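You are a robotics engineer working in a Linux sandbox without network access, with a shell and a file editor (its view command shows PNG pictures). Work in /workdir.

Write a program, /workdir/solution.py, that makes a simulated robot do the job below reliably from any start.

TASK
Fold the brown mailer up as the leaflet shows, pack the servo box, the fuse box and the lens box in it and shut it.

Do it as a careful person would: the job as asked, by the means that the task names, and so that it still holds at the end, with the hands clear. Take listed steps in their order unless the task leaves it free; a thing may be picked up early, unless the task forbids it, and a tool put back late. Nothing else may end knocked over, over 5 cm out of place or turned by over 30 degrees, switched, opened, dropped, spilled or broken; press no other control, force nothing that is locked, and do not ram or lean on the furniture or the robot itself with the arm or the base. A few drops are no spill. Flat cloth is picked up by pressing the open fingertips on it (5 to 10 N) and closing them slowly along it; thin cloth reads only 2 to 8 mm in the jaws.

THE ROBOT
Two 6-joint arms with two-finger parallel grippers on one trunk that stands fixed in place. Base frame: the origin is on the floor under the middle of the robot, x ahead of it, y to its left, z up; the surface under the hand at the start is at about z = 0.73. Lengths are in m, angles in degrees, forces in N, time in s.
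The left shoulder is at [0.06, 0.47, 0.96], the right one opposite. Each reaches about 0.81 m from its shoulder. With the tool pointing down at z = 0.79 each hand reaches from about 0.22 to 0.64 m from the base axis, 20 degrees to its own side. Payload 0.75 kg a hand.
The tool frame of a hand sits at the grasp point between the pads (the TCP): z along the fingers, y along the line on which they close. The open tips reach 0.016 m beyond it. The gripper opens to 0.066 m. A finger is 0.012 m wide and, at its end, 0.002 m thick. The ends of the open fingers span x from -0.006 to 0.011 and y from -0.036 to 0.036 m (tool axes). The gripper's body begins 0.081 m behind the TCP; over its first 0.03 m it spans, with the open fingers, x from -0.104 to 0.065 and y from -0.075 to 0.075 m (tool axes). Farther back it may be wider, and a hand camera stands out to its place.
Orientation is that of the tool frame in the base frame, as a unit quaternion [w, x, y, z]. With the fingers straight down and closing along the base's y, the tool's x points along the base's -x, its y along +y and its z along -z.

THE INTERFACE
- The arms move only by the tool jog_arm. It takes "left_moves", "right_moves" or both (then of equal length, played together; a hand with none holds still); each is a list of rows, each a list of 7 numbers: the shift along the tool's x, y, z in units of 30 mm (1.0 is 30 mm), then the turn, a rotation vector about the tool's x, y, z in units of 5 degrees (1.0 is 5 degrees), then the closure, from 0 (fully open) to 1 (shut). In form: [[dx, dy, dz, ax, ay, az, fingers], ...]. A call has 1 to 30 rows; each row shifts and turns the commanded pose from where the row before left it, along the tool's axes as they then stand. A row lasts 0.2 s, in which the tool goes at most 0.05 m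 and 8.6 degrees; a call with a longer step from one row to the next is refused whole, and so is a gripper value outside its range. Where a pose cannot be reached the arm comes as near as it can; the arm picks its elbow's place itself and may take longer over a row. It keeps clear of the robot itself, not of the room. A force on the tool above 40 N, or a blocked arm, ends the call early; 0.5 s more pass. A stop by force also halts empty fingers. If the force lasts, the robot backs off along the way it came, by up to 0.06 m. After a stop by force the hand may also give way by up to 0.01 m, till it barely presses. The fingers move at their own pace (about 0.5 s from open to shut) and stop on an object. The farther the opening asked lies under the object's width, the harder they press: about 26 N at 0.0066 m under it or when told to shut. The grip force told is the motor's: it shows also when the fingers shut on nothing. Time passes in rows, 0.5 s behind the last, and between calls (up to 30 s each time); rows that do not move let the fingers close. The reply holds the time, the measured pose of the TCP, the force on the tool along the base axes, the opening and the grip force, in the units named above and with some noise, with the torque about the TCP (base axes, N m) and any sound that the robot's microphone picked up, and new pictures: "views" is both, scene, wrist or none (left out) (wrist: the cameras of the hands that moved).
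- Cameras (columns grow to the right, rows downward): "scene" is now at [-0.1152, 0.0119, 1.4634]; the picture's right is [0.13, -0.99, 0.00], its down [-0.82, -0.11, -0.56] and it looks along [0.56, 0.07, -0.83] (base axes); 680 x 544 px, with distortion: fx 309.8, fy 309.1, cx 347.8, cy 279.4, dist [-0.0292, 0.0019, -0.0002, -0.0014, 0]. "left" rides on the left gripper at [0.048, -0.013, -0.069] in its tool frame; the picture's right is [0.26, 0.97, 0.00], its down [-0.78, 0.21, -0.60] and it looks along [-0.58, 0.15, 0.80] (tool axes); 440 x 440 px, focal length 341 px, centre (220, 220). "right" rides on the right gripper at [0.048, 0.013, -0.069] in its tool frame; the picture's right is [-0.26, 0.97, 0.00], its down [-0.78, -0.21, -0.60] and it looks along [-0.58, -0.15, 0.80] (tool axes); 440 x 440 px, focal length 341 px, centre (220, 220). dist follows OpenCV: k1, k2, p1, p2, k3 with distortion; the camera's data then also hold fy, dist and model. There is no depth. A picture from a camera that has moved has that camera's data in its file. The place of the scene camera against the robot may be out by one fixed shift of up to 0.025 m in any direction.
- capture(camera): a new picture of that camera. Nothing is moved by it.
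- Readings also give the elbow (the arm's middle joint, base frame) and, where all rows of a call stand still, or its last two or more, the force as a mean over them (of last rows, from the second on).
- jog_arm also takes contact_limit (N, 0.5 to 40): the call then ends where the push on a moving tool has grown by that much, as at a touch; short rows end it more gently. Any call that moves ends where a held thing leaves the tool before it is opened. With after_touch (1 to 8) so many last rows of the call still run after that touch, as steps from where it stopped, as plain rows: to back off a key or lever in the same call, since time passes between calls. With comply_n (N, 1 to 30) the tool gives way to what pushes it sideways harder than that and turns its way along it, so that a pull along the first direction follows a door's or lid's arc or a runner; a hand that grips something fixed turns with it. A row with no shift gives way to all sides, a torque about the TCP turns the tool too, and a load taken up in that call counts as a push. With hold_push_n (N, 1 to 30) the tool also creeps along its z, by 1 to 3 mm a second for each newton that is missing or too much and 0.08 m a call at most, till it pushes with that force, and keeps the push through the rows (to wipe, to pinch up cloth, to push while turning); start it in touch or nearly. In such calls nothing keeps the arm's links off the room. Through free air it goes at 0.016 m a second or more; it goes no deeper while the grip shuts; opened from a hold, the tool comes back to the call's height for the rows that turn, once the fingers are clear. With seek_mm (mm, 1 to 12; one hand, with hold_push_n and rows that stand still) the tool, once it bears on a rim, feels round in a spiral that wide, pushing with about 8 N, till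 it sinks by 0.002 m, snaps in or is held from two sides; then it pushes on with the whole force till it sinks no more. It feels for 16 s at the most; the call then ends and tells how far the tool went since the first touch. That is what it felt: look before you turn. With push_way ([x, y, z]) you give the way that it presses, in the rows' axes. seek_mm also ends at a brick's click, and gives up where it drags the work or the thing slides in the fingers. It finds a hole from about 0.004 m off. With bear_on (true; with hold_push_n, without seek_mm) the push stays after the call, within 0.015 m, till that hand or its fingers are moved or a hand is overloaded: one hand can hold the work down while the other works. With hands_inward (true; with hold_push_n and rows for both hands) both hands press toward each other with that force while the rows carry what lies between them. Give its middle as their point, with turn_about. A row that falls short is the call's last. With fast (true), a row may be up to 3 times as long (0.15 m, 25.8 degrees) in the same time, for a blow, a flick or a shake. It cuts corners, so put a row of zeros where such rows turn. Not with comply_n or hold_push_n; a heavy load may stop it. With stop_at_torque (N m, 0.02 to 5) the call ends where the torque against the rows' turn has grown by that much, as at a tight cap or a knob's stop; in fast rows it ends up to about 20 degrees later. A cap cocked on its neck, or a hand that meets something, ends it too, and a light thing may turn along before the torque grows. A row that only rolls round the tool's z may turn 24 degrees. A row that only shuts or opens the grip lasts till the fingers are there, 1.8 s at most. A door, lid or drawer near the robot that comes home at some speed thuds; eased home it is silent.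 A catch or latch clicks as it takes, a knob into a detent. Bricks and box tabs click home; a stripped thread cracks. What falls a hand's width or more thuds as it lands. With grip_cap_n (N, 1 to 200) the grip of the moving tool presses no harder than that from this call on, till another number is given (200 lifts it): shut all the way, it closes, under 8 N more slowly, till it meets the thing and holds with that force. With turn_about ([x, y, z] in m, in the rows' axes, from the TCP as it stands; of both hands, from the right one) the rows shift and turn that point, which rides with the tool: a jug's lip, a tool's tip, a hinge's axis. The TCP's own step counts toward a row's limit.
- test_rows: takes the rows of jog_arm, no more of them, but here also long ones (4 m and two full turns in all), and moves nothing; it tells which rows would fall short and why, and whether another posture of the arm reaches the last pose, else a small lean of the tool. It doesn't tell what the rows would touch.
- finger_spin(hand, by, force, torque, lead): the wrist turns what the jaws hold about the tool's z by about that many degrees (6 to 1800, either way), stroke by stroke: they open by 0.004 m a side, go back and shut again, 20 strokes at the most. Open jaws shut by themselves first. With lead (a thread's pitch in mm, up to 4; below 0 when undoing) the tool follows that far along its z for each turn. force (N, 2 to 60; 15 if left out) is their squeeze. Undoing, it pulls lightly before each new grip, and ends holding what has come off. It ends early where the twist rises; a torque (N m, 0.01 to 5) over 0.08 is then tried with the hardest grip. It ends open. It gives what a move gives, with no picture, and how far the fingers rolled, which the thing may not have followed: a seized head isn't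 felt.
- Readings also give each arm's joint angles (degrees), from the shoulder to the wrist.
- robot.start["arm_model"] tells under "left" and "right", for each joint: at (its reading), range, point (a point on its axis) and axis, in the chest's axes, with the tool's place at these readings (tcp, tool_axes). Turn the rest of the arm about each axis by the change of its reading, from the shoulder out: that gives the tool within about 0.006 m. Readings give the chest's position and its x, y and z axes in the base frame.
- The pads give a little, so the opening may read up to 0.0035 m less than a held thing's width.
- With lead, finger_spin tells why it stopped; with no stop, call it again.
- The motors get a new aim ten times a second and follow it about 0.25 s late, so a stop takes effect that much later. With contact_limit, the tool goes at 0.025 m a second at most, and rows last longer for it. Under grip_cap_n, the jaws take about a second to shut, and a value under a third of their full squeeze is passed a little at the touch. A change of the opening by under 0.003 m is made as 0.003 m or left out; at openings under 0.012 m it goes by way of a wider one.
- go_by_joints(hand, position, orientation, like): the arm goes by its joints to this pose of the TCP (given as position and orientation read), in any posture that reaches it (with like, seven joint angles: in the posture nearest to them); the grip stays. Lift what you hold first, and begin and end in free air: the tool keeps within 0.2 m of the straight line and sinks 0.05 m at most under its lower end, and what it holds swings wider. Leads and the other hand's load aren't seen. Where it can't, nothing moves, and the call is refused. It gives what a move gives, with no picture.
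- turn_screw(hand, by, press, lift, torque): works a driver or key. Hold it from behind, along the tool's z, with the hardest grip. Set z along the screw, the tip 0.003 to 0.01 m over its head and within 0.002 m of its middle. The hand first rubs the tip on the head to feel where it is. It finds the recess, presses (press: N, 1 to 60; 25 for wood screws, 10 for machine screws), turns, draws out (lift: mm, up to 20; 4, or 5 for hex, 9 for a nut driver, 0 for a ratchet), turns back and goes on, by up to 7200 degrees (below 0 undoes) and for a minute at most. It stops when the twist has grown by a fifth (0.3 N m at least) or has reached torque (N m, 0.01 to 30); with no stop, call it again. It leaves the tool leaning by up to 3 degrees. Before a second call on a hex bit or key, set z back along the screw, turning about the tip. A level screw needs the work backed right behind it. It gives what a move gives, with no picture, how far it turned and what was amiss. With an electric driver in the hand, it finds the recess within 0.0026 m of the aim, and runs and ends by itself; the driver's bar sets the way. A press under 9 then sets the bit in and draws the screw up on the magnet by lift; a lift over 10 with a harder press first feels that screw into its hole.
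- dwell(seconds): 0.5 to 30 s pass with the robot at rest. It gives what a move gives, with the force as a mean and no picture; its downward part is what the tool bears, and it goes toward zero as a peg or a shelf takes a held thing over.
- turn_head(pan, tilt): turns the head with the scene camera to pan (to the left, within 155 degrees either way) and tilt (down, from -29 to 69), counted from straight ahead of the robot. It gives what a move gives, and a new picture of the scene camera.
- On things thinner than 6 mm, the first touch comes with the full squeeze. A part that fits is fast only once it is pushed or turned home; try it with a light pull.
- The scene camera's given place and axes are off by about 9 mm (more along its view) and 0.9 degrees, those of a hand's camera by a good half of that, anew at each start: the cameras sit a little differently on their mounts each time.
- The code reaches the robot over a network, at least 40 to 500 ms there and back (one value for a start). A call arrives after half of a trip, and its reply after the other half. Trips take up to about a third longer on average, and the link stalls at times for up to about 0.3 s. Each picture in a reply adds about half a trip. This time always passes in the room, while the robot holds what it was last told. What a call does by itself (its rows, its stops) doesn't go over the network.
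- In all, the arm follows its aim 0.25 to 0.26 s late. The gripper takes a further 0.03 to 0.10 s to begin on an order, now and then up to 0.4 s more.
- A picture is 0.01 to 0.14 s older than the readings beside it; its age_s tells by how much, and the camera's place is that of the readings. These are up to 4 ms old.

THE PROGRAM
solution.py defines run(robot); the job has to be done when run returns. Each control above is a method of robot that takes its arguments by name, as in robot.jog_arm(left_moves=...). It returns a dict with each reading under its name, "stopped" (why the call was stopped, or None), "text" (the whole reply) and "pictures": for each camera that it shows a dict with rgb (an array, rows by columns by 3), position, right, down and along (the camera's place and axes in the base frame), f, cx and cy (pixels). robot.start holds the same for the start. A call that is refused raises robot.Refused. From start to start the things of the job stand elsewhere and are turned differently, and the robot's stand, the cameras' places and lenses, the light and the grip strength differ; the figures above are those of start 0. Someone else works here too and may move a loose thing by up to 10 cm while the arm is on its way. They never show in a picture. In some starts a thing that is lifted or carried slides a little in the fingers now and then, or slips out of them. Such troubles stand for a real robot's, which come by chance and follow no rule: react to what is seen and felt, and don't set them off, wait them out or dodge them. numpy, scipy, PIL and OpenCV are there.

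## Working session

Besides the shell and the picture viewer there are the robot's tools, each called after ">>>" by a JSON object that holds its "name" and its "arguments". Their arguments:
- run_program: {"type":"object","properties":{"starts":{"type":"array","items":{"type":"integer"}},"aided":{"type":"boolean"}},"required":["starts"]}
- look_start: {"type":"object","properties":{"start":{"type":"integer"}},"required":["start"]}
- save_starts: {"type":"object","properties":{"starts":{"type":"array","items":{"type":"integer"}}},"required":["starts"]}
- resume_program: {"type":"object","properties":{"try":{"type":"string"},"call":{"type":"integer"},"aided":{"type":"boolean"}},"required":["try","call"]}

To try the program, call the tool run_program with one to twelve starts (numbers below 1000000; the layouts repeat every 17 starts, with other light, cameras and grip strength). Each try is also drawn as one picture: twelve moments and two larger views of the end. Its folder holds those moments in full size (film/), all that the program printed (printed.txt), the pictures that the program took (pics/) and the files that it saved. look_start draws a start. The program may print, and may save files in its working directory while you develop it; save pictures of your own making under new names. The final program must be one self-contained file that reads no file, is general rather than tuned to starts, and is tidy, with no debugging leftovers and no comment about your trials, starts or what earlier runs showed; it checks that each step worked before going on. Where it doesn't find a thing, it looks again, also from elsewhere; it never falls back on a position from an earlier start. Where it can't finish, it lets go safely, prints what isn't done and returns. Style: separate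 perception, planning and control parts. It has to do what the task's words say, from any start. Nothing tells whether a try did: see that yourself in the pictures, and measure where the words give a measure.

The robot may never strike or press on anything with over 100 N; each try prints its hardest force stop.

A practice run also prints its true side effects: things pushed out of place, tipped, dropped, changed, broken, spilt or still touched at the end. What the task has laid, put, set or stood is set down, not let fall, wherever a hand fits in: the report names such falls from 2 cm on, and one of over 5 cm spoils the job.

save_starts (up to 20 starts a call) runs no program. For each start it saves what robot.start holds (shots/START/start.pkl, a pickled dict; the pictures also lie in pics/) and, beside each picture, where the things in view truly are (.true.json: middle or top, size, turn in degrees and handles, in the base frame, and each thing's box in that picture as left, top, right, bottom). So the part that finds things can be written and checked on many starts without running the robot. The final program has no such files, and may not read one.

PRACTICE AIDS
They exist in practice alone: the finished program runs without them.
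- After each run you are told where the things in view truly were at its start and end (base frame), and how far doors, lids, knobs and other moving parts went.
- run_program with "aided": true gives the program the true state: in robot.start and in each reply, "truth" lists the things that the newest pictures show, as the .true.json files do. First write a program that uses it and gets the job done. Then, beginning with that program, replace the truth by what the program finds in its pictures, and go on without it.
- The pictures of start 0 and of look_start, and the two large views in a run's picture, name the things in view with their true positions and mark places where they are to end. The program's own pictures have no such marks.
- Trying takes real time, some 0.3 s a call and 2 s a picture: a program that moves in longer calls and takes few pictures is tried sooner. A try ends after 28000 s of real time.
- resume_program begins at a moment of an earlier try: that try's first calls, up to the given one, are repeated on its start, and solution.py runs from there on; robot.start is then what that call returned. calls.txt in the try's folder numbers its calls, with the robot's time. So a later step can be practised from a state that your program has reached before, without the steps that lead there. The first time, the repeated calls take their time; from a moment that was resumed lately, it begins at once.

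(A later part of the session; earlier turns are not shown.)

>>> {"name": "run_program", "arguments": {"starts": [0,4,7,8,11], "aided": true}}

```text
start 0: the program ran to its end; ended at 714 s after 305 calls; force stops 0; side effects: none; picture: runs/082_start0/film.png
truly, at the start (base frame, m): brown mailer middle [0.343, 0.106, 0.731], turned -91.0 degrees; servo box middle [0.516, -0.097, 0.739], turned -16.0 degrees; brown mailer inside top [0.347, 0.106, 0.733], turned -91.0 degrees; fuse box middle [0.496, 0.279, 0.739], turned 172.0 degrees; lens box middle [0.447, 0.362, 0.739], turned -115.0 degrees; brown mailer left inner wall middle [0.345, 0.294, 0.731], turned to 0.0 degrees (shut 90.0, open 0.0); brown mailer left wall top middle [0.345, 0.262, 0.731], turned to 0.0 degrees (shut 90.0, open 0.0); brown mailer left outer wall middle [0.344, 0.229, 0.731], turned to -0.0 degrees (shut 90.0, open 0.0); brown mailer left back ear middle [0.429, 0.22, 0.731], turned to 0.0 degrees (shut 90.0, open 0.0); brown mailer left front ear middle [0.26, 0.222, 0.731], turned to -0.0 degrees (shut 90.0, open 0.0); brown mailer left lid wing middle [0.515, 0.207, 0.731], turned to 0.0 degrees (shut 90.0, open 0.0); measuring glass middle [0.405, 0.48, 0.763], turned -70.0 degrees; brown mailer back wall middle [0.429, 0.105, 0.731], turned to -0.0 degrees (shut 90.0, open 0.0); brown mailer right front ear middle [0.256, -0.008, 0.731], turned to -0.0 degrees (shut 90.0, open 0.0); brown mailer right outer wall middle [0.341, -0.017, 0.731], turned to -0.0 degrees (shut 90.0, open 0.0); brown mailer right wall top middle [0.34, -0.05, 0.731], turned to 0.0 degrees (shut 90.0, open 0.0)
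truly, at the end (base frame, m): brown mailer middle [0.277, -0.027, 0.732], turned -89.0 degrees; servo box middle [0.535, -0.125, 0.739], turned -90.0 degrees; brown mailer inside top [0.281, -0.027, 0.733], turned -89.0 degrees; fuse box middle [0.496, 0.279, 0.739], turned 172.0 degrees; lens box middle [0.447, 0.362, 0.739], turned -115.0 degrees; measuring glass middle [0.405, 0.48, 0.763], turned -70.0 degrees; hopper cover middle [0.3, 0.545, 0.742], turned -90.0 degrees; brown mailer right inner wall middle [0.279, -0.214, 0.742], turned to 20.9 degrees (shut 90.0, open 0.0); brown mailer right lid wing middle [0.359, -0.13, 0.844], turned to 0.3 degrees (shut 90.0, open 0.0); brown mailer right wall top middle [0.279, -0.183, 0.732], turned to -0.8 degrees (shut 90.0, open 0.0); brown mailer left inner wall middle [0.275, 0.159, 0.742], turned to 21.8 degrees (shut 90.0, open 0.0); brown mailer right back ear middle [0.342, -0.142, 0.759], turned to -1.1 degrees (shut 90.0, open 0.0); brown mailer right outer wall middle [0.279, -0.15, 0.732], turned to 0.1 degrees (shut 90.0, open 0.0); glass cradle middle [0.51, 0.485, 0.742], turned -90.0 degrees; clamp knob middle [0.28, 0.665, 0.741], turned -90.0 degrees; brown mailer left lid wing middle [0.355, 0.077, 0.844], turned to 2.9 degrees (shut 90.0, open 0.0)
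truly, parts that move: brown mailer left inner wall turns from 90 (shut) to 0 (open) degrees: 0 at the start, 0 to 48.9 on the way, 21.8 at the end; brown mailer left wall top turns from 90 (shut) to 0 (open) degrees: 0 at the start, -4 to 1 on the way, -0.1 at the end; brown mailer left outer wall turns from 90 (shut) to 0 (open) degrees: -0 at the start, -1 to 0.1 on the way, 0.1 at the end; brown mailer left back ear turns from 90 (shut) to 0 (open) degrees: 0 at the start, -1.3 to 0.3 on the way, -1.1 at the end; brown mailer left front ear turns from 90 (shut) to 0 (open) degrees: -0 at the start, -0 to 0.1 on the way, 0.1 at the end; brown mailer left lid wing turns from 90 (shut) to 0 (open) degrees: 0 at the start, -22.5 to 55.3 on the way, 2.9 at the end; brown mailer back wall turns from 90 (shut) to 0 (open) degrees: -0 at the start, -0.2 to 110.5 on the way, 77.6 at the end; brown mailer right front ear turns from 90 (shut) to 0 (open) degrees: -0 at the start, -0 to 1.9 on the way, 1.2 at the end
STOPPED in raise the back wall: could not fold the back part

start 4: the program ran to its end; ended at 545 s after 246 calls; force stops 0; side effects: none; picture: runs/082_start4/film.png
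truly, at the start (base frame, m): brown mailer middle [0.306, 0.06, 0.731], turned -89.0 degrees; servo box middle [0.438, -0.231, 0.739], turned -18.0 degrees; brown mailer inside top [0.31, 0.06, 0.733], turned -89.0 degrees; fuse box middle [0.296, 0.344, 0.739], turned -11.0 degrees; lens box middle [0.403, 0.298, 0.739], turned 87.0 degrees; brown mailer right outer wall middle [0.307, -0.063, 0.731], turned to -0.0 degrees (shut 90.0, open 0.0); brown mailer right wall top middle [0.307, -0.096, 0.731], turned to 0.0 degrees (shut 90.0, open 0.0); brown mailer right back ear middle [0.392, -0.054, 0.731], turned to 0.0 degrees (shut 90.0, open 0.0); brown mailer right inner wall middle [0.308, -0.129, 0.731], turned to 0.0 degrees (shut 90.0, open 0.0); brown mailer left back ear middle [0.39, 0.175, 0.731], turned to 0.0 degrees (shut 90.0, open 0.0); brown mailer right front ear middle [0.222, -0.056, 0.731], turned to -0.0 degrees (shut 90.0, open 0.0); brown mailer left inner wall middle [0.304, 0.248, 0.731], turned to 0.0 degrees (shut 90.0, open 0.0); brown mailer left wall top middle [0.305, 0.215, 0.731], turned to 0.0 degrees (shut 90.0, open 0.0); brown mailer right lid wing middle [0.478, -0.043, 0.731], turned to 0.0 degrees (shut 90.0, open 0.0); brown mailer back wall middle [0.392, 0.06, 0.731], turned to -0.0 degrees (shut 90.0, open 0.0); brown mailer left outer wall middle [0.305, 0.183, 0.731], turned to -0.0 degrees (shut 90.0, open 0.0)
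truly, at the end (base frame, m): brown mailer middle [0.274, -0.024, 0.732], turned -91.0 degrees; servo box middle [0.438, -0.231, 0.739], turned -18.0 degrees; brown mailer inside top [0.278, -0.024, 0.733], turned -91.0 degrees; fuse box middle [0.296, 0.344, 0.739], turned -11.0 degrees; lens box middle [0.403, 0.298, 0.739], turned 87.0 degrees; hopper cover middle [0.3, 0.495, 0.742], turned -90.0 degrees; measuring glass middle [0.405, 0.43, 0.763], turned -70.0 degrees; brown mailer right inner wall middle [0.272, -0.21, 0.742], turned to 22.0 degrees (shut 90.0, open 0.0); brown mailer right lid wing middle [0.351, -0.128, 0.844], turned to 0.2 degrees (shut 90.0, open 0.0); clamp knob middle [0.28, 0.615, 0.741], turned -90.0 degrees; brown mailer right wall top middle [0.272, -0.179, 0.732], turned to -0.5 degrees (shut 90.0, open 0.0); brown mailer left inner wall middle [0.276, 0.163, 0.74], turned to 17.3 degrees (shut 90.0, open 0.0); swing arm middle [0.359, 0.612, 0.741], turned -96.0 degrees; glass cradle middle [0.51, 0.435, 0.742], turned -90.0 degrees; brown mailer right back ear middle [0.335, -0.139, 0.759], turned to -1.1 degrees (shut 90.0, open 0.0); brown mailer right outer wall middle [0.272, -0.147, 0.732], turned to 0.0 degrees (shut 90.0, open 0.0)
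truly, parts that move: brown mailer right outer wall turns from 90 (shut) to 0 (open) degrees: -0 at the start, -3.2 to 2.3 on the way, 0 at the end; brown mailer right wall top turns from 90 (shut) to 0 (open) degrees: 0 at the start, -1.4 to 3 on the way, -0.5 at the end; brown mailer right back ear turns from 90 (shut) to 0 (open) degrees: 0 at the start, -4.9 to 0.7 on the way, -1.1 at the end; brown mailer right inner wall turns from 90 (shut) to 0 (open) degrees: 0 at the start, 0 to 61.4 on the way, 22 at the end; brown mailer left back ear turns from 90 (shut) to 0 (open) degrees: 0 at the start, -1.2 to 0.2 on the way, -1.2 at the end; brown mailer right front ear turns from 90 (shut) to 0 (open) degrees: -0 at the start, -0 to 1.8 on the way, 1.1 at the end; brown mailer left inner wall turns from 90 (shut) to 0 (open) degrees: 0 at the start, 0 to 44.8 on the way, 17.3 at the end; brown mailer left wall top turns from 90 (shut) to 0 (open) degrees: 0 at the start, -5 to 0.9 on the way, -1.1 at the end
STOPPED in raise the back wall: could not fold the back part

start 7: the program ran to its end; ended at 786 s after 281 calls; force stops 0; side effects: mailer left roll is still touched; mailer left inner is still touched; picture: runs/082_start7/film.png
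truly, at the start (base frame, m): brown mailer middle [0.347, -0.014, 0.731], turned -53.0 degrees; servo box middle [0.503, -0.252, 0.739], turned 179.0 degrees; brown mailer inside top [0.35, -0.012, 0.733], turned -53.0 degrees; fuse box middle [0.31, 0.279, 0.739], turned 149.0 degrees; lens box middle [0.314, 0.212, 0.739], turned -167.0 degrees; brown mailer left back ear middle [0.346, 0.129, 0.731], turned to 0.0 degrees (shut 90.0, open 0.0); brown mailer left wall top middle [0.254, 0.111, 0.731], turned to 0.0 degrees (shut 90.0, open 0.0); brown mailer left outer wall middle [0.273, 0.085, 0.731], turned to -0.0 degrees (shut 90.0, open 0.0); brown mailer left inner wall middle [0.234, 0.137, 0.731], turned to 0.0 degrees (shut 90.0, open 0.0); brown mailer left lid wing middle [0.422, 0.172, 0.731], turned to 0.0 degrees (shut 90.0, open 0.0); brown mailer front wall middle [0.278, -0.065, 0.731], turned to 0.0 degrees (shut 90.0, open 0.0); brown mailer back wall middle [0.416, 0.038, 0.731], turned to -0.0 degrees (shut 90.0, open 0.0); measuring glass middle [0.405, 0.33, 0.763], turned -70.0 degrees; brown mailer left front ear middle [0.21, 0.027, 0.731], turned to -0.0 degrees (shut 90.0, open 0.0); brown mailer lid middle [0.483, 0.088, 0.731], turned to -0.0 degrees (shut 90.0, open 0.0); brown mailer right front ear middle [0.348, -0.157, 0.731], turned to -0.0 degrees (shut 90.0, open 0.0)
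truly, at the end (base frame, m): brown mailer middle [0.272, -0.071, 0.732], turned -90.0 degrees; servo box middle [0.522, -0.256, 0.739], turned -91.0 degrees; brown mailer inside top [0.276, -0.071, 0.733], turned -90.0 degrees; fuse box middle [0.31, 0.279, 0.739], turned 149.0 degrees; lens box middle [0.314, 0.212, 0.739], turned -167.0 degrees; brown mailer left wall top middle [0.274, 0.084, 0.731], turned to -1.8 degrees (shut 90.0, open 0.0); brown mailer left inner wall middle [0.274, 0.116, 0.737], turned to 13.5 degrees (shut 90.0, open 0.0); brown mailer left outer wall middle [0.273, 0.052, 0.732], turned to 0.0 degrees (shut 90.0, open 0.0); brown mailer left back ear middle [0.335, 0.043, 0.759], turned to -1.2 degrees (shut 90.0, open 0.0); brown mailer left front ear middle [0.189, 0.044, 0.732], turned to 1.0 degrees (shut 90.0, open 0.0); brown mailer tuck flap middle [0.358, -0.072, 0.924], turned to 0.4 degrees (shut 90.0, open 0.0); brown mailer left lid wing middle [0.347, 0.032, 0.845], turned to 0.7 degrees (shut 90.0, open 0.0); brown mailer back wall middle [0.334, -0.072, 0.761], turned to 80.5 degrees (shut 90.0, open 0.0); brown mailer lid middle [0.346, -0.072, 0.844], turned to 1.4 degrees (shut 90.0, open 0.0); brown mailer front wall middle [0.187, -0.071, 0.732], turned to -0.0 degrees (shut 90.0, open 0.0); brown mailer right lid wing middle [0.345, -0.176, 0.845], turned to 2.6 degrees (shut 90.0, open 0.0)
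truly, parts that move: brown mailer left back ear turns from 90 (shut) to 0 (open) degrees: 0 at the start, -5.2 to 0.8 on the way, -1.2 at the end; brown mailer left wall top turns from 90 (shut) to 0 (open) degrees: 0 at the start, -4.7 to 4.8 on the way, -1.8 at the end; brown mailer left outer wall turns from 90 (shut) to 0 (open) degrees: -0 at the start, -3.4 to 2 on the way, 0 at the end; brown mailer left inner wall turns from 90 (shut) to 0 (open) degrees: 0 at the start, 0 to 47.6 on the way, 13.5 at the end; brown mailer left lid wing turns from 90 (shut) to 0 (open) degrees: 0 at the start, 0 to 0.9 on the way, 0.7 at the end; brown mailer front wall turns from 90 (shut) to 0 (open) degrees: 0 at the start, 0 to 0.1 on the way, -0 at the end; brown mailer back wall turns from 90 (shut) to 0 (open) degrees: -0 at the start, -0.1 to 112.7 on the way, 80.5 at the end; brown mailer left front ear turns from 90 (shut) to 0 (open) degrees: -0 at the start, -0 to 1.3 on the way, 1 at the end
STOPPED in raise the back wall: could not fold the back part

start 8: the program ran to its end; ended at 486 s after 241 calls; force stops 0; side effects: none; picture: runs/082_start8/film.png
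truly, at the start (base frame, m): brown mailer middle [0.274, 0.084, 0.731], turned -102.0 degrees; servo box middle [0.353, -0.118, 0.739], turned 12.0 degrees; brown mailer inside top [0.278, 0.083, 0.733], turned -102.0 degrees; fuse box middle [0.417, 0.324, 0.739], turned -114.0 degrees; lens box middle [0.312, 0.39, 0.739], turned 62.0 degrees; brown mailer right outer wall middle [0.25, -0.037, 0.731], turned to -0.0 degrees (shut 90.0, open 0.0); brown mailer right back ear middle [0.334, -0.046, 0.731], turned to 0.0 degrees (shut 90.0, open 0.0); brown mailer back wall middle [0.359, 0.066, 0.731], turned to -0.0 degrees (shut 90.0, open 0.0); brown mailer right wall top middle [0.243, -0.069, 0.731], turned to 0.0 degrees (shut 90.0, open 0.0); brown mailer right inner wall middle [0.236, -0.101, 0.731], turned to 0.0 degrees (shut 90.0, open 0.0); brown mailer right lid wing middle [0.421, -0.053, 0.731], turned to 0.0 degrees (shut 90.0, open 0.0); brown mailer lid middle [0.441, 0.049, 0.731], turned to -0.0 degrees (shut 90.0, open 0.0); brown mailer left outer wall middle [0.299, 0.204, 0.731], turned to -0.0 degrees (shut 90.0, open 0.0); brown mailer left back ear middle [0.381, 0.179, 0.731], turned to 0.0 degrees (shut 90.0, open 0.0); measuring glass middle [0.305, 0.48, 0.763], turned -70.0 degrees; brown mailer left front ear middle [0.215, 0.213, 0.731], turned to -0.0 degrees (shut 90.0, open 0.0)
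truly, at the end (base frame, m): brown mailer middle [0.256, 0.013, 0.732], turned -94.0 degrees; servo box middle [0.485, -0.194, 0.739], turned -180.0 degrees; brown mailer inside top [0.26, 0.013, 0.733], turned -94.0 degrees; fuse box middle [0.417, 0.324, 0.739], turned -114.0 degrees; lens box middle [0.312, 0.39, 0.739], turned 62.0 degrees; measuring glass middle [0.305, 0.48, 0.763], turned -70.0 degrees; glass cradle middle [0.41, 0.485, 0.742], turned -90.0 degrees; brown mailer left inner wall middle [0.268, 0.199, 0.742], turned to 21.8 degrees (shut 90.0, open 0.0); brown mailer right inner wall middle [0.244, -0.173, 0.742], turned to 21.0 degrees (shut 90.0, open 0.0); brown mailer left wall top middle [0.266, 0.168, 0.732], turned to 0.0 degrees (shut 90.0, open 0.0); brown mailer right wall top middle [0.246, -0.143, 0.732], turned to -0.6 degrees (shut 90.0, open 0.0); swing arm middle [0.259, 0.662, 0.741], turned -96.0 degrees; brown mailer left outer wall middle [0.264, 0.136, 0.732], turned to -0.0 degrees (shut 90.0, open 0.0); stand base middle [0.39, 0.655, 0.741], turned -90.0 degrees; brown mailer left back ear middle [0.348, 0.122, 0.732], turned to 0.3 degrees (shut 90.0, open 0.0); brown mailer right outer wall middle [0.248, -0.11, 0.732], turned to 0.0 degrees (shut 90.0, open 0.0)
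truly, parts that move: brown mailer right outer wall turns from 90 (shut) to 0 (open) degrees: -0 at the start, -1.5 to -0 on the way, 0 at the end; brown mailer right back ear turns from 90 (shut) to 0 (open) degrees: 0 at the start, 0 to 0.1 on the way, 0.1 at the end; brown mailer back wall turns from 90 (shut) to 0 (open) degrees: -0 at the start, -0.1 to -0 on the way, -0 at the end; brown mailer right wall top turns from 90 (shut) to 0 (open) degrees: 0 at the start, -4.8 to 2.4 on the way, -0.6 at the end; brown mailer right inner wall turns from 90 (shut) to 0 (open) degrees: 0 at the start, 0 to 47.7 on the way, 21 at the end; brown mailer right lid wing turns from 90 (shut) to 0 (open) degrees: 0 at the start, 0 to 0.2 on the way, 0.2 at the end; brown mailer lid turns from 90 (shut) to 0 (open) degrees: -0 at the start, -0 to -0 on the way, 0 at the end; brown mailer left outer wall turns from 90 (shut) to 0 (open) degrees: -0 at the start, -0.9 to 0.1 on the way, -0 at the end
STOPPED in raise the back wall: could not fold the back part

start 11: the program ran to its end; ended at 683 s after 292 calls; force stops 0; side effects: none; picture: runs/082_start11/film.png
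truly, at the start (base frame, m): brown mailer middle [0.3, 0.184, 0.731], turned -114.0 degrees; servo box middle [0.326, -0.127, 0.739], turned -19.0 degrees; brown mailer inside top [0.303, 0.182, 0.733], turned -114.0 degrees; fuse box middle [0.284, 0.432, 0.739], turned -134.0 degrees; lens box middle [0.463, 0.411, 0.739], turned 69.0 degrees; brown mailer right outer wall middle [0.249, 0.072, 0.731], turned to -0.0 degrees (shut 90.0, open 0.0); brown mailer right wall top middle [0.236, 0.042, 0.731], turned to 0.0 degrees (shut 90.0, open 0.0); brown mailer right back ear middle [0.33, 0.045, 0.731], turned to 0.0 degrees (shut 90.0, open 0.0); brown mailer right inner wall middle [0.222, 0.012, 0.731], turned to 0.0 degrees (shut 90.0, open 0.0); measuring glass middle [0.355, 0.53, 0.763], turned -70.0 degrees; brown mailer right lid wing middle [0.413, 0.019, 0.731], turned to 0.0 degrees (shut 90.0, open 0.0); brown mailer back wall middle [0.378, 0.149, 0.731], turned to -0.0 degrees (shut 90.0, open 0.0); brown mailer front wall middle [0.222, 0.219, 0.731], turned to 0.0 degrees (shut 90.0, open 0.0); brown mailer left inner wall middle [0.377, 0.356, 0.731], turned to 0.0 degrees (shut 90.0, open 0.0); brown mailer lid middle [0.455, 0.114, 0.731], turned to -0.0 degrees (shut 90.0, open 0.0); glass cradle middle [0.46, 0.535, 0.742], turned -90.0 degrees
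truly, at the end (base frame, m): brown mailer middle [0.27, 0.03, 0.732], turned -88.0 degrees; servo box middle [0.483, -0.147, 0.739], turned 180.0 degrees; brown mailer inside top [0.274, 0.03, 0.733], turned -88.0 degrees; fuse box middle [0.284, 0.432, 0.739], turned -134.0 degrees; lens box middle [0.463, 0.411, 0.739], turned 69.0 degrees; measuring glass middle [0.355, 0.53, 0.763], turned -70.0 degrees; brown mailer left inner wall middle [0.265, 0.216, 0.742], turned to 22.2 degrees (shut 90.0, open 0.0); hopper cover middle [0.25, 0.595, 0.742], turned -90.0 degrees; brown mailer left lid wing middle [0.345, 0.136, 0.844], turned to 2.6 degrees (shut 90.0, open 0.0); brown mailer left wall top middle [0.266, 0.186, 0.732], turned to -0.2 degrees (shut 90.0, open 0.0); glass cradle middle [0.46, 0.535, 0.742], turned -90.0 degrees; brown mailer left back ear middle [0.33, 0.146, 0.759], turned to -1.4 degrees (shut 90.0, open 0.0); brown mailer right inner wall middle [0.275, -0.157, 0.739], turned to 16.0 degrees (shut 90.0, open 0.0); brown mailer left outer wall middle [0.267, 0.153, 0.732], turned to 0.0 degrees (shut 90.0, open 0.0); brown mailer right wall top middle [0.275, -0.126, 0.732], turned to -1.1 degrees (shut 90.0, open 0.0); brown mailer right lid wing middle [0.351, -0.072, 0.844], turned to 0.7 degrees (shut 90.0, open 0.0)
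truly, parts that move: brown mailer right outer wall turns from 90 (shut) to 0 (open) degrees: -0 at the start, -4.3 to 0.8 on the way, 0.1 at the end; brown mailer right wall top turns from 90 (shut) to 0 (open) degrees: 0 at the start, -4.7 to 3.5 on the way, -1.1 at the end; brown mailer right back ear turns from 90 (shut) to 0 (open) degrees: 0 at the start, -4.3 to 0.6 on the way, -1.4 at the end; brown mailer right inner wall turns from 90 (shut) to 0 (open) degrees: 0 at the start, 0 to 47.6 on the way, 16 at the end; brown mailer right lid wing turns from 90 (shut) to 0 (open) degrees: 0 at the start, 0 to 0.8 on the way, 0.7 at the end; brown mailer back wall turns from 90 (shut) to 0 (open) degrees: -0 at the start, -0.1 to 112.7 on the way, 78.7 at the end; brown mailer front wall turns from 90 (shut) to 0 (open) degrees: 0 at the start, 0 to 0.1 on the way, 0.1 at the end; brown mailer left inner wall turns from 90 (shut) to 0 (open) degrees: 0 at the start, 0 to 50.1 on the way, 22.2 at the end
STOPPED in raise the back wall: could not fold the back part
```

```bash
cd /workdir; W=190 dev/S 082_start0 082_start4 082_start8; dev/L 082_start4 185 246 210
```

```text
--- 082_start0
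== 0 t=0 STEP find the mailer and calibrate the arms M343,106,-1 
== 3 t=4 calibrate the arms M343,106,-1 
== 42 t=88 STEP lay the blank out within reach M343,106,-1 
== 42 t=88 tow the blank M343,106,-1 
== 54 t=112 move the boxes out of the way M343,106,-1 
== 93 t=193 tow the blank M293,24,-1 
== 151 t=334 STEP lift the edges of the side walls M283,12,0 
== 151 t=334 fold the right inner part M283,12,0 
== 175 t=392 fold the left inner part M285,18,0 ri=21
== 199 t=450 STEP raise the back wall M287,13,0 li=22 ri=21
== 199 t=450 fold the back part M287,13,0 li=22 ri=21
== 199 t=450 fold the left wing part M287,13,0 li=22 ri=21
== 244 t=555 fold the back part M276,12,1 b=39 lw=3 li=22 ri=21
While trying to fold the back part: a move was cut short (out of reach).
== 259 t=607 fold the back part M277,-1,0 b=71 lw=3 li=22 ri=21
While trying to fold the back part: a move was cut short (out of reach).
== 282 t=661 fold the back part M277,-14,0 b=76 lw=3 li=22 ri=21
While trying to fold the back part: a move was cut short (out of reach).
RESULT STOPPED in raise the back wall: could not fold the back part t=713 cpu=66 M277,-27,1 b=77 li=22 ri=21
--- 082_start4
== 0 t=0 STEP find the mailer and calibrate the arms M306,60,1 
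== 3 t=4 calibrate the arms M306,60,1 
== 42 t=73 STEP lay the blank out within reach M306,60,1 
== 42 t=73 tow the blank M306,60,1 
== 104 t=184 STEP lift the edges of the side walls M279,4,0 
== 104 t=184 fold the right inner part M279,4,0 
== 127 t=228 fold the left inner part M279,7,0 ri=29
== 151 t=281 STEP raise the back wall M281,2,0 li=17 ri=29
== 151 t=281 fold the back part M281,2,0 li=17 ri=29
== 151 t=281 fold the left wing part M281,2,0 li=17 ri=29
== 195 t=371 fold the back part M271,5,1 b=37 lw=3 li=17 ri=20
== 208 t=468 fold the back part M272,5,1 b=80 lw=3 ri=20
While trying to fold the back part: a move was cut short (out of reach).
== 223 t=501 fold the back part M274,-11,-1 lw=3 li=17 ri=22
While trying to fold the back part: a move was cut short (out of reach).
RESULT STOPPED in raise the back wall: could not fold the back part t=544 cpu=58 M274,-24,-1 b=79 li=17 ri=22
--- 082_start8
== 0 t=0 STEP find the mailer and calibrate the arms M274,84,-12 
== 3 t=4 calibrate the arms M274,84,-12 
== 42 t=75 STEP lay the blank out within reach M274,84,-12 
== 42 t=75 tow the blank M274,84,-12 
== 54 t=94 move the boxes out of the way M274,84,-12 
== 121 t=236 STEP lift the edges of the side walls M260,19,-1 
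== 121 t=236 fold the right inner part M260,19,-1 
== 150 t=306 fold the left inner part M261,24,-2 ri=21
== 176 t=363 STEP raise the back wall M262,20,-2 li=22
== 176 t=363 fold the back part M262,20,-2 li=22
== 176 t=363 fold the left wing part M262,20,-2 li=22
While trying to fold the back part: a move was cut short (out of reach).
== 214 t=441 fold the back part M258,19,-4 li=22 ri=21
While trying to fold the back part: a move was cut short (out of reach).
== 227 t=462 fold the back part M258,19,-4 li=22 ri=21
While trying to fold the back part: a move was cut short (out of reach).
RESULT STOPPED in raise the back wall: could not fold the back part t=486 cpu=51 M256,13,-4 li=22 ri=21
#185 by_the_wing/swing_back_up/approach l:182,125,32 e-1,0,1 F-6,3,4 w66.0/0 | M276,4,-1 lw=25 ri=29
#186 by_the_wing/swing_back_up l:184,88,42 e-0,3,-2 F-1,2,-5 w66.0/0 | M276,4,-1,t2 lw=28 ri=29
#187 by_the_wing/swing_back_up l:183,103,22 e-1,1,1 F2,-1,2 w7.2/0 | M276,4,-1,t2 lw=29 ri=29
#188 by_the_wing/swing_back_up l:183,103,20 e-1,-2,2 F1,-3,1 w2.2/13 | M275,4,-1,t2 lw=34 ri=29
#189 by_the_wing/swing_back_up l:41,110,129 e1,1,0 F7,-6,-5 w2.2/13 | M268,6,2 l=11 lw=-23 ro=-3 ri=20
#190 by_the_wing/swing_back_up l:110,110,114 e-2,1,-2 F-6,3,2 w2.2/12 | M270,5,1,t2 b=53 l=5 lw=15 ri=20
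#191 by_the_wing/swing_back_up/grip l:110,110,114 e-3,1,-2 F1,0,-0 w26.4/0 | M270,5,1,t1 b=53 l=2 lw=8 ri=20
#192 by_the_wing/swing_back_up/back_out l:115,151,147 e1,2,1 F6,-3,-3 w26.4/0 | M270,5,1 b=37 lw=3 ri=20
#193 by_the_wing/measure/travel l:112,184,135 e-1,2,1 F-7,5,1 w66.0/0 | M271,5,1 b=37 lw=3 li=17 ri=20
#195 LOOK by_the_wing/measure left 5.5s dP5.4,-0.8,0.3 b=40~0(37)! ri=30~4(20)! 
== 195 t=371 fold the back part M271,5,1 b=37 lw=3 li=17 ri=20
#196 bend/approach/travel l:243,97,115 e-1,-1,1 F-8,4,2 w0.0/26 | M271,5,1 b=37 lw=3 ri=20
#198 LOOK by_the_tuck/bend/approach left 1.2s dP3.1,-0.4,-0.1 l=-2~1(1)! ri=30~4(20)! 
#199 by_the_tuck/bend/approach l:243,54,49 e-1,-1,0 F-7,4,3 w0.0/26 | M271,5,1 b=37 lw=3 ri=20
#200 by_the_tuck/bend l:70,55,181 e-4,0,1 F6,-5,-2 w0.0/26 | M272,5,1,t4 b=86 l=6 lw=3 ro=2 ri=20
#201 by_the_tuck/bend l:-85,57,109 e1,2,-0 F2,0,3 w0.0/26 | M272,5,1 b=136 l=13 lw=3 ri=20
#202 by_the_tuck/bend/wait | M272,5,1 b=138 l=12 lw=3 rbe=-5 ri=20
#203 by_the_tuck/bend/wait | M272,5,1 b=138 l=12 lw=3 rbe=-5 ri=20
#204 by_the_tuck/bend l:186,57,136 e-0,2,0 F-7,5,2 w0.0/26 | M272,5,1 b=80 lw=3 ri=20
#205 by_the_tuck/bend/retire l:188,100,199 e1,2,1 F8,-3,-2 w0.0/25 | M272,5,1 b=80 lw=3 ri=20
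#206 by_the_tuck/measure/travel l:19,27,275 e0,1,2 F5,-6,-1 w66.0/0 | M272,5,1 b=80 lw=3 ri=20
#208 LOOK by_the_tuck/measure left 2.2s dP5.9,-0.7,0.1 ri=30~4(20)! 
== 208 t=468 fold the back part M272,5,1 b=80 lw=3 ri=20
#209 bend/approach/travel l:123,98,236 e1,1,1 F-7,3,-0 w0.0/24 | M273,5,1 b=80 lw=3 ri=20
#211 LOOK by_the_tuck/bend/approach left 0.8s dP5.9,-0.5,0.1 ri=30~4(20)! 
#212 by_the_tuck/bend/approach l:122,54,173 e0,-1,-0 F-5,4,1 w0.0/23 | M273,5,1 b=80 lw=3 ri=20
#213 by_the_tuck/bend l:-3,55,172 e-4,-1,1 F5,-5,-2 w0.0/23 | M273,5,1 b=110 l=2 lw=3 ri=20
#214 by_the_tuck/bend l:-88,56,105 e3,1,3 F2,-0,4 w0.0/23 | M273,5,1 b=137 l=12 lw=3 rbe=-3 ri=20 !! left hand out of reach, approached as far as the arm can: row 12 (row 12: the arm would meet the robot's body
While trying to fold the back part: a move was cut short (out of reach).
#215 let_go/grip l:-88,54,108 e0,-2,2 F5,-4,-0 w9.6/0 | M273,5,1 b=138 l=13 lw=3 rbe=-4 ri=20
#216 let_go/back_out l:-93,97,149 e-4,-1,1 F2,-5,-3 w10.0/0 | M273,5,1 b=80 lw=3 ri=20
#217 let_go/travel l:-6,393,213 e-0,-2,-0 F-1,0,-3 w66.0/0 | M273,5,0 b=80 ri=20
#218 let_go/jump | M273,5,0 b=80 ri=20
#219 let_go/grip r:0,-153,3 e0,-0,0 F-2,-1,17 w66.0/0 | M273,5,0 b=80 ri=21
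#220 let_go/back_out r:-3,-195,42 e-2,-10,-12 F3,3,-5 w66.0/0 | M274,-11,-1 b=78 ri=22
#221 let_go/travel r:-16,-407,210 e-2,-3,-3 F0,2,-4 w66.0/0 | M274,-11,-1 lw=3 li=17 ri=22
#222 let_go/jump | M274,-11,-1 lw=3 li=17 ri=22
#223 LOOK   0.6s dP3.4,0.4,0.2 li=16~3 ri=21~3 
== 223 t=501 fold the back part M274,-11,-1 lw=3 li=17 ri=22
#224 bear_on/approach/travel r:4,-186,83 e-1,-1,-1 F0,-1,2 w66.0/0 | M274,-11,-1 b=78 ri=22
#226 LOOK anchor/bear_on/approach right 0.8s dP3.7,0.2,0.3 
#227 anchor/bear_on/approach r:3,-155,14 e-1,-2,0 F-1,-3,4 w66.0/0 | M274,-11,-1 b=78 ri=22
#228 anchor/bear_on/land r:4,-152,5 e-1,-0,0 F-2,-3,5 w66.0/0 | M274,-11,-1 b=78 ri=22
#229 anchor/bear_on/press r:3,-153,4 e-2,-1,-1 F-0,2,8 w66.0/0 | M274,-11,-1 b=78 ri=22
#230 anchor/bear_on/press r:3,-153,3 e-2,-2,-2 F-0,2,21 w66.0/0 | M274,-12,-1 b=78 ri=22
#231 by_the_tuck/anchor r:3,-153,3 e-2,-2,-2 F-6,-2,26 w66.0/0 | M274,-12,-1 b=78 ri=22
#232 bend/approach/travel l:128,97,232 e-2,-0,0 F-6,5,0 w0.0/26 | M274,-12,0 b=78 lw=3 ri=22
#234 LOOK by_the_tuck/bend/approach left 0.9s dP5.0,0.7,-0.4 ri=21~4 
#235 by_the_tuck/bend/approach l:128,55,169 e-3,0,0 F-6,6,1 w0.0/26 | M274,-12,0 b=78 lw=3 ri=22
#236 by_the_tuck/bend l:-10,55,169 e-5,-0,-0 F5,-5,-2 w0.0/25 | M274,-12,0 b=112 l=2 lw=3 ri=22
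#237 by_the_tuck/bend l:-89,55,105 e3,0,4 F2,-1,5 w0.0/26 | M274,-12,0 b=137 l=13 lw=3 rbe=-3 ri=22 !! left hand out of reach, approached as far as the arm can: row 12 (row 12: the arm would meet the robot's bo
While trying to fold the back part: a move was cut short (out of reach).
#238 let_go/grip l:-88,53,108 e0,-2,3 F4,-4,-1 w9.8/0 | M274,-12,0 b=138 l=13 lw=3 rbe=-4 ri=22
#239 let_go/back_out l:-94,97,149 e-5,-0,1 F1,-5,-4 w10.0/0 | M273,-12,0 b=80 lw=3 ri=22
#240 let_go/travel l:-17,410,212 e-2,-1,-1 F0,-0,-5 w66.0/0 | M273,-12,0 b=80 ri=22
#241 let_go/jump | M273,-12,0 b=80 ri=22
#242 let_go/grip r:3,-153,3 e0,-0,-0 F-6,-1,18 w66.0/0 | M273,-12,0 b=80 ri=22
#243 let_go/back_out r:4,-194,44 e0,-9,-10 F3,4,-4 w66.0/0 | M274,-24,-1 b=79 ri=22
#244 let_go/travel r:-7,-392,211 e-1,-2,-2 F-0,2,-3 w66.0/0 | M274,-24,-1 b=79 li=17 ri=22
#245 let_go/jump | M274,-24,-1 b=79 li=17 ri=22
#246 LOOK   0.6s dP3.5,0.8,-0.1 
RESULT STOPPED in raise the back wall: could not fold the back part t=544 cpu=58 M274,-24,-1 b=79 li=17 ri=22
```

```bash
cd /workdir && dev/L 081 0 9999 170 | grep -E "bend|==|RESULT" | head -60; echo; dev/L 082_start0 244 260 260; echo; dev/L 082_start8 196 215 260
```

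```text
== 248 t=513 STEP raise the front wall M266,5,4 b=74 ri=18
== 249 t=513 fold the front part M266,5,4 b=74 ri=18
== 249 t=513 tow the mailer M266,5,4 b=74 ri=18
== 306 t=598 fold the front part M375,-2,0 li=20 ri=18
== 340 t=655 fold the back part M375,-2,1 f=32 b=70 ri=18
#341 bend/approach/travel l:166,100,215 e2,3,1 F-11,6,-1 w0.0/26 | M375,-2,1 f=32 b=70 lw=6 ri=18
#343 LOOK push_back_over/bend/approach left 0.8s dP4.3,0.1,-0.2 lbe=3~2(0)! unseen {'left'} 
#344 push_back_over/bend/approach l:163,53,152 e-1,-2,0 F-11,6,1 w0.0/26 | M375,-2,1 f=32 b=70 lw=6 ri=18
#345 push_back_over/bend l:-23,54,164 e-4,-2,1 F7,-5,-2 w0.0/27 | M375,-2,1 f=32 b=116 l=3 lw=6 ri=18
#346 push_back_over/bend l:-114,56,49 e1,1,1 F3,-1,3 w0.0/25 | M375,-2,1 f=32 b=139 l=38 lw=6 rbe=-5 ri=18
#347 push_back_over/bend/wait | M375,-2,1 f=32 b=140 l=38 lw=6 rbe=-7 ri=18
#348 push_back_over/bend l:142,57,163 e0,2,-0 F-10,5,-0 w0.0/26 | M375,-2,1 f=32 b=84 l=20 lw=6 ri=18
#349 push_back_over/bend/retire l:143,99,226 e1,2,0 F10,-5,-1 w0.0/26 | M375,-2,1 f=32 b=84 l=20 lw=6 ri=18
== 352 t=697 fold the back part M375,-2,1 f=32 b=84 l=20 lw=6 ri=18
#353 bend/approach/travel l:56,97,246 e1,-0,1 F7,-6,0 w0.0/26 | M375,-2,1 f=32 b=84 l=20 lw=6 ri=18
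#355 LOOK push_back_over/bend/approach left 1.0s dP6.4,-1.0,0.0 
#356 push_back_over/bend/approach l:54,54,183 e-1,-1,1 F-6,5,1 w0.0/26 | M375,-2,1 f=32 b=84 l=20 lw=6 ri=18
#357 push_back_over/bend l:-74,55,123 e-2,-0,-0 F1,-1,3 w0.0/26 | M375,-2,1 f=32 b=123 l=24 lw=6 ri=18
#358 push_back_over/bend l:-118,53,14 e2,-2,3 F-1,4,7 w0.0/26 | M375,-2,1 f=7 b=140 l=53 lw=6 rbe=-6 ri=18
#359 push_back_over/bend/wait | M375,-2,1 f=6 b=140 l=53 lw=6 rbe=-7 ri=18
#360 push_back_over/bend l:55,56,182 e0,1,-0 F-7,4,0 w0.0/25 | M375,-2,1 b=86 l=30 lw=6 ri=18
#361 push_back_over/bend/retire l:55,98,246 e0,1,1 F7,-4,-1 w0.0/27 | M375,-2,1 f=16 b=86 l=30 lw=6 ri=18
== 364 t=738 fold the front part M375,-2,1 f=16 b=86 l=30 lw=6 ri=18
RESULT STOPPED in raise the front wall: fold the front part t=738 cpu=19 M375,-2,1 f=16 b=86 l=30 lw=6 ri=18

#244 LOOK by_the_wing/measure left 8.8s dP-5.8,-2.4,0.3 ri=20~4 missed ['ri']
== 244 t=555 fold the back part M276,12,1 b=39 lw=3 li=22 ri=21
#245 bend/approach/travel l:243,94,117 e-1,-4,-0 F-8,5,1 w0.0/18 | M276,12,1 b=39 lw=3 ri=21
#247 LOOK by_the_tuck/bend/approach left 1.2s dP-6.0,-2.0,0.1 ri=20~4 unseen {'left'} 
#248 by_the_tuck/bend/approach l:243,54,53 e-1,-1,-0 F-8,6,3 w0.0/18 | M276,12,1 b=39 lw=3 ri=21
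#249 by_the_tuck/bend l:67,54,182 e-3,-1,1 F8,-5,-3 w0.0/18 | M276,12,1,t4 b=87 l=6 lw=3 ro=2 ri=21
#250 by_the_tuck/bend l:-82,56,112 e6,1,5 F2,-2,3 w0.0/18 | M276,12,1 b=135 l=11 lw=3 ri=21 !! left hand out of reach, approached as far as the arm can: row 18 (row 18: the arm would meet the robot's body;
While trying to fold the back part: a move was cut short (out of reach).
#251 let_go/grip l:-82,56,112 e-1,0,-0 F4,-3,-2 w9.9/0 | M276,12,1 b=137 l=12 lw=3 rbe=-3 ri=21
#252 let_go/back_out l:-85,97,158 e-3,-1,3 F2,-6,-3 w10.0/0 | M276,12,1 b=72 lw=3 ri=21
#253 let_go/travel l:3,388,216 e-3,-2,3 F-0,-0,-4 w65.7/0 | M276,12,1 b=72 ri=21
#254 let_go/jump | M276,12,1 b=72 ri=21
#255 let_go/grip r:6,-151,4 e0,0,0 F-1,1,14 w66.0/0 | M277,12,1 b=72 ri=21
#256 let_go/back_out r:4,-192,44 e-0,-10,-11 F4,3,-6 w66.0/0 | M277,-1,0 b=71 ri=21
#257 let_go/travel r:-14,-415,210 e-4,-5,-3 F-0,2,-4 w66.0/0 | M277,-1,0 b=71 lw=3 li=22 ri=21
#258 let_go/jump | M277,-1,0 b=71 lw=3 li=22 ri=21
#259 LOOK   1.5s dP-5.6,0.1,0.6 
== 259 t=607 fold the back part M277,-1,0 b=71 lw=3 li=22 ri=21
#260 bear_on/approach/travel r:10,-185,84 e-0,-0,-0 F2,-1,2 w66.0/0 | M277,-1,0 b=71 ri=21

#196 by_the_wing/lift_edge/retire l:155,96,85 e-1,-0,0 F6,-7,-4 w65.9/0 | M258,19,-4 lw=25 li=22
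#197 lift_edge/measure/travel l:80,211,105 e-0,-1,1 F3,-5,-3 w65.9/0 | M258,19,-4 lw=25 li=22
#199 LOOK by_the_wing/lift_edge/measure left 1.3s dP-0.1,-1.2,-0.0 
#200 bear_on/approach/travel r:23,-184,87 e3,1,3 F1,-1,2 w65.9/0 | M258,19,-4 lw=25 li=22 ri=21
#202 LOOK anchor/bear_on/approach right 0.8s dP-1.0,0.3,-0.1 
#203 anchor/bear_on/approach r:23,-152,17 e2,1,4 F-1,-2,3 w65.9/0 | M258,19,-4 li=22 ri=21
   near r:plate=4
#204 anchor/bear_on/land r:22,-152,10 e4,2,5 F2,1,2 w65.9/0 | M258,19,-4 li=22 ri=21
   near r:plate=4
#205 anchor/bear_on/press r:22,-152,10 e4,1,5 F1,1,3 w65.9/0 | M258,19,-4 li=22 ri=21 !! right hand out of reach, approached as far as the arm can: row 1 (row 1: the arm would meet the robot's body; 
While trying to fold the back part: a move was cut short (out of reach).
#206 let_go/grip l:77,214,109 e1,-1,4 F2,-2,-3 w65.9/0 | M258,19,-4 li=22 ri=21
#207 let_go/back_out l:53,213,166 e2,-1,6 F0,1,-5 w65.9/0 | M258,19,-4 li=22 ri=21
#208 let_go/travel l:-15,381,217 e1,0,4 F4,-3,1 w65.9/0 | M258,19,-4 ri=21
#209 let_go/jump | M258,19,-4 ri=21
#210 let_go/grip r:19,-152,8 e-2,-0,-1 F2,3,-4 w65.9/0 | M258,19,-4 ri=21
#211 let_go/back_out r:19,-181,61 e-2,3,1 F3,4,-4 w65.9/0 | M258,19,-4 ri=21
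#212 let_go/travel r:43,-415,212 e3,2,-1 F0,-1,-4 w65.9/0 | M258,19,-4 li=22 ri=21
#213 let_go/jump | M258,19,-4 li=22 ri=21
#214 LOOK   0.3s dP-1.9,-0.1,0.0 
== 214 t=441 fold the back part M258,19,-4 li=22 ri=21
#215 bear_on/approach/travel r:20,-186,83 e-0,-1,-1 F2,0,2 w65.9/0 | M258,19,-4 ri=21
```

```bash
cd /workdir && grep -n "def hold_ears" -A32 /tmp/src_079/n_job.py | head -60; grep -n "def ear_hold_pose" -A16 /tmp/src_079/g_poses.py; W=150 dev/S 079_start0 079_start4 079_start7 079_start8 | grep -v "STEP\|calibrate\|tow the\|move the" | tail -70
```

```text
235:    def hold_ears(self, hand):
236-        """Draws front and back wall most of the way up by their ears; gives the poses that draw them farther."""
237-        rig = self.rig
238-        self.approach(hand, lambda: shifted(ear_hold_pose(self.belief, hand, 0), 0.012 * Z))
239-        poses = [ear_hold_pose(self.belief, hand, share / 10) for share in range(9)]
240-        with self.folding({"front": (76, 6), "back": (76, 6)}):
241-            rig.land(hand, poses[0])
242-            rig.exert(hand, -6 * Z, at=EAR_FLANK)
243-            rig.go(hand, poses[0], hold=1)
244-            rig.go(hand, *poses[1:7], step=0.002)
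245-            rig.exert(hand, -12 * Z, at=EAR_FLANK)
246-            rig.go(hand, poses[6], hold=1)
247-        for wall in ("front", "back"):
248-            self.belief.doubt(f"{hand} {wall} ear", 6)
249-        self.look(hand, slip=2 * MM)
250-        return poses[7:]
251-
252-    def draw_upright(self, hand, poses):
253-        """Closes the hold on the ears till front and back wall stand upright."""
254-        walls = ("front", "back")
255-        for _ in range(4):
256-            with self.folding({wall: (max(self.belief.fold(wall), 86), 4) for wall in walls}):
257-                self.rig.go(hand, *poses, step=0.002, step_angle=2, hold=2)
258-            self.look(*SIDE, slip=1.5 * MM)
259-            if all(abs(self.belief.fold(wall) - 88) < 2.2 for wall in walls):
260-                break
261-            poses = [ear_hold_correction(self.belief, self.rig.goal(hand))]
262-
263-    def fold_wall(self, hand, when_upright=None):
264-        """Lifts a side wall, rolls it over the ears and presses its tabs home."""
265-        rig, s, hinges = self.rig, SIDE[hand], wall_hinges(hand)
266-
267-        def pose(at):
111:def ear_hold_pose(belief, hand, share):
112-    """The fingers' flanks on the two ears of a side; as `share` goes to 1 they draw front and back wall upright."""
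113-    s = SIDE[hand]
114-    axes = belief.axes @ attitude(hand, 52, 0, 90) @ rot(vec(0.956, 0, 0.292), -14 * s)
115-    folds = {wall: belief.fold(wall) + share * (92 - belief.fold(wall)) for wall in ("front", "back")}
116-    front, back = (belief.point(u, 133 * s, 1.5, f"{hand} {wall} ear", folds) for u, wall in zip((-103.3, 103.3), folds))
117-    return Pose((front + back) / 2 - axes @ EAR_FLANK, axes, grip_for(abs((back - front) @ axes[:, 1]) / MM - 14))
118-
119-
120-def ear_hold_correction(belief, pose, upright=88):
121-    """The ear hold closed or opened, and rocked, so that front and back wall come nearer to upright."""
122-    front, back = belief.fold("front"), belief.fold("back")
123-    narrower = 0.6 * MM * (2 * upright - front - back)
124-    pose = swung(pose, pose.position + pose.axes @ TIP, belief.axes @ Y, np.clip(1.2 * (front - back), -4, 4))
125-    return shifted(pose, -0.42 * narrower * Z)._replace(grip=min(1, pose.grip + narrower / FULL_OPENING))
126-
127-
--- 079_start0
== 166 t=375 fold the right inner part M287,15,0 
== 194 t=438 fold the left inner part M288,20,0 ri=27
== 222 t=509 fold the back part M290,15,0 li=19 ri=27
== 222 t=509 fold the left wing part M290,15,0 li=19 ri=27
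== 272 t=622 fold the back part M281,15,2 b=41 lw=6 li=19 ri=26
== 288 t=688 fold the front part M281,15,2 b=76 ri=26
While trying to fold the front part: a move was cut short (stopped in row 6 (left hand): the force on the tool passed its limit at 40 N (the readings 
== 346 t=808 fold the front part M385,15,0 li=19 ri=26
== 382 t=886 fold the front part M384,15,0 b=62 li=19 ri=26
RESULT STOPPED in raise the front wall: fold the front part t=886 cpu=86 M384,15,0 b=62 li=19 ri=26
--- 079_start4
== 104 t=188 fold the right inner part M280,2,0 
== 131 t=241 fold the left inner part M278,6,1 ri=20
== 159 t=301 fold the back part M280,3,1 li=20 ri=20
== 159 t=301 fold the left wing part M280,3,1 li=20 ri=20
== 207 t=395 fold the back part M267,7,4 b=35 lw=6 ri=18
== 248 t=513 fold the front part M266,5,4 b=74 ri=18
== 319 t=638 fold the left back ear part M388,-4,-2 f=77 b=69 ri=18
== 331 t=679 fold the left front ear part M387,-4,-2 f=77 b=61 lbe=87 lw=6 li=20 ri=18
== 343 t=722 fold the right back ear part M387,-4,-2 f=64 b=61 lfe=88 lbe=87 lw=6 ri=18
== 392 t=826 fold the right front ear part M374,2,0 f=64 b=60 lfe=88 lbe=87 lw=6 li=20 rbe=88
== 405 t=872 lock the left wall M374,3,0 f=62 b=60 lfe=88 lbe=87 lw=6 li=20 rfe=92 rbe=88
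== 481 t=1026 lock the left wall M364,-28,13 f=78 b=79 lt=44 li=68 rfe=88 rbe=84 ri=18
While trying to lock the left wall: a move was cut short (stopped in row 5 (left hand): the force on the tool passed its limit at 40 N (the readings a
== 555 t=1216 lock the left wall M366,-28,13 f=78 lw=6 lt=48 rfe=87 ri=18
RESULT STOPPED in fold and lock the side walls: lock the left wall t=1216 cpu=256 M366,-28,13 f=78 lw=6 lt=48 rfe=87 ri=18
--- 079_start7
== 148 t=303 fold the left inner part M283,-71,2 
== 174 t=356 fold the right inner part M286,-75,3 li=22
== 202 t=423 fold the back part M292,-67,2 ri=20
== 202 t=423 fold the right wing part M292,-67,2 ri=20
== 252 t=534 fold the back part M276,-71,0 b=35 li=21 rw=5
== 271 t=606 fold the front part M276,-70,0 b=74 li=21 rw=5 ri=19
== 332 t=718 fold the front part M373,-71,-1 b=70 li=21 ri=19
== 369 t=792 fold the right back ear part M378,-70,0 f=80 b=70 li=21
== 381 t=836 fold the right front ear part M377,-70,0 f=80 b=61 li=20 rbe=85 rw=5 ri=19
== 393 t=879 fold the left back ear part M376,-70,-1 f=67 b=61 li=20 rfe=88 rbe=85 rw=5
== 416 t=953 fold the left back ear part M369,-70,2 f=67 b=75 lbe=26 rfe=87 rbe=85 rw=5 ri=19
== 428 t=1007 fold the left front ear part M371,-70,2 f=67 b=62 lbe=84 li=20 rfe=87 rbe=85 rw=5 ri=19
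== 440 t=1064 lock the right wall M382,-80,0 f=80 b=62 lfe=29 lbe=84 rfe=87 rbe=85 rw=5 ri=19
While trying to lock the right wall: a move was cut short (stopped in row 4 (right hand): the force on the tool passed its limit at 40 N (the readings
== 506 t=1209 lock the right wall M397,-8,-2 f=80 lfe=29 li=20 rt=33 ri=23
While trying to lock the right wall: a move was cut short (stopped in row 5 (right hand): the force on the tool passed its limit at 40 N (the readings
== 584 t=1408 lock the right wall M408,2,-4 f=80 lfe=20 li=20 rt=34 ri=28
RESULT STOPPED in fold and lock the side walls: lock the right wall t=1408 cpu=273 M408,2,-4 f=80 lfe=20 li=20 rt=34 ri=28
--- 079_start8
== 124 t=247 fold the right inner part M264,20,-1 
== 152 t=301 fold the left inner part M264,26,-1 ri=20
== 180 t=360 fold the back part M264,23,-1 li=20
== 180 t=360 fold the left wing part M264,23,-1 li=20
While trying to fold the back part: a move was cut short (out of reach).
== 219 t=436 fold the back part M263,20,-2 li=20 ri=20
While trying to fold the back part: a move was cut short (out of reach).
== 230 t=455 fold the back part M263,20,-2 li=20 ri=20
While trying to fold the back part: a move was cut short (out of reach).
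RESULT STOPPED in raise the back wall: could not fold the back part t=474 cpu=52 M263,20,-2 li=20 ri=20
```

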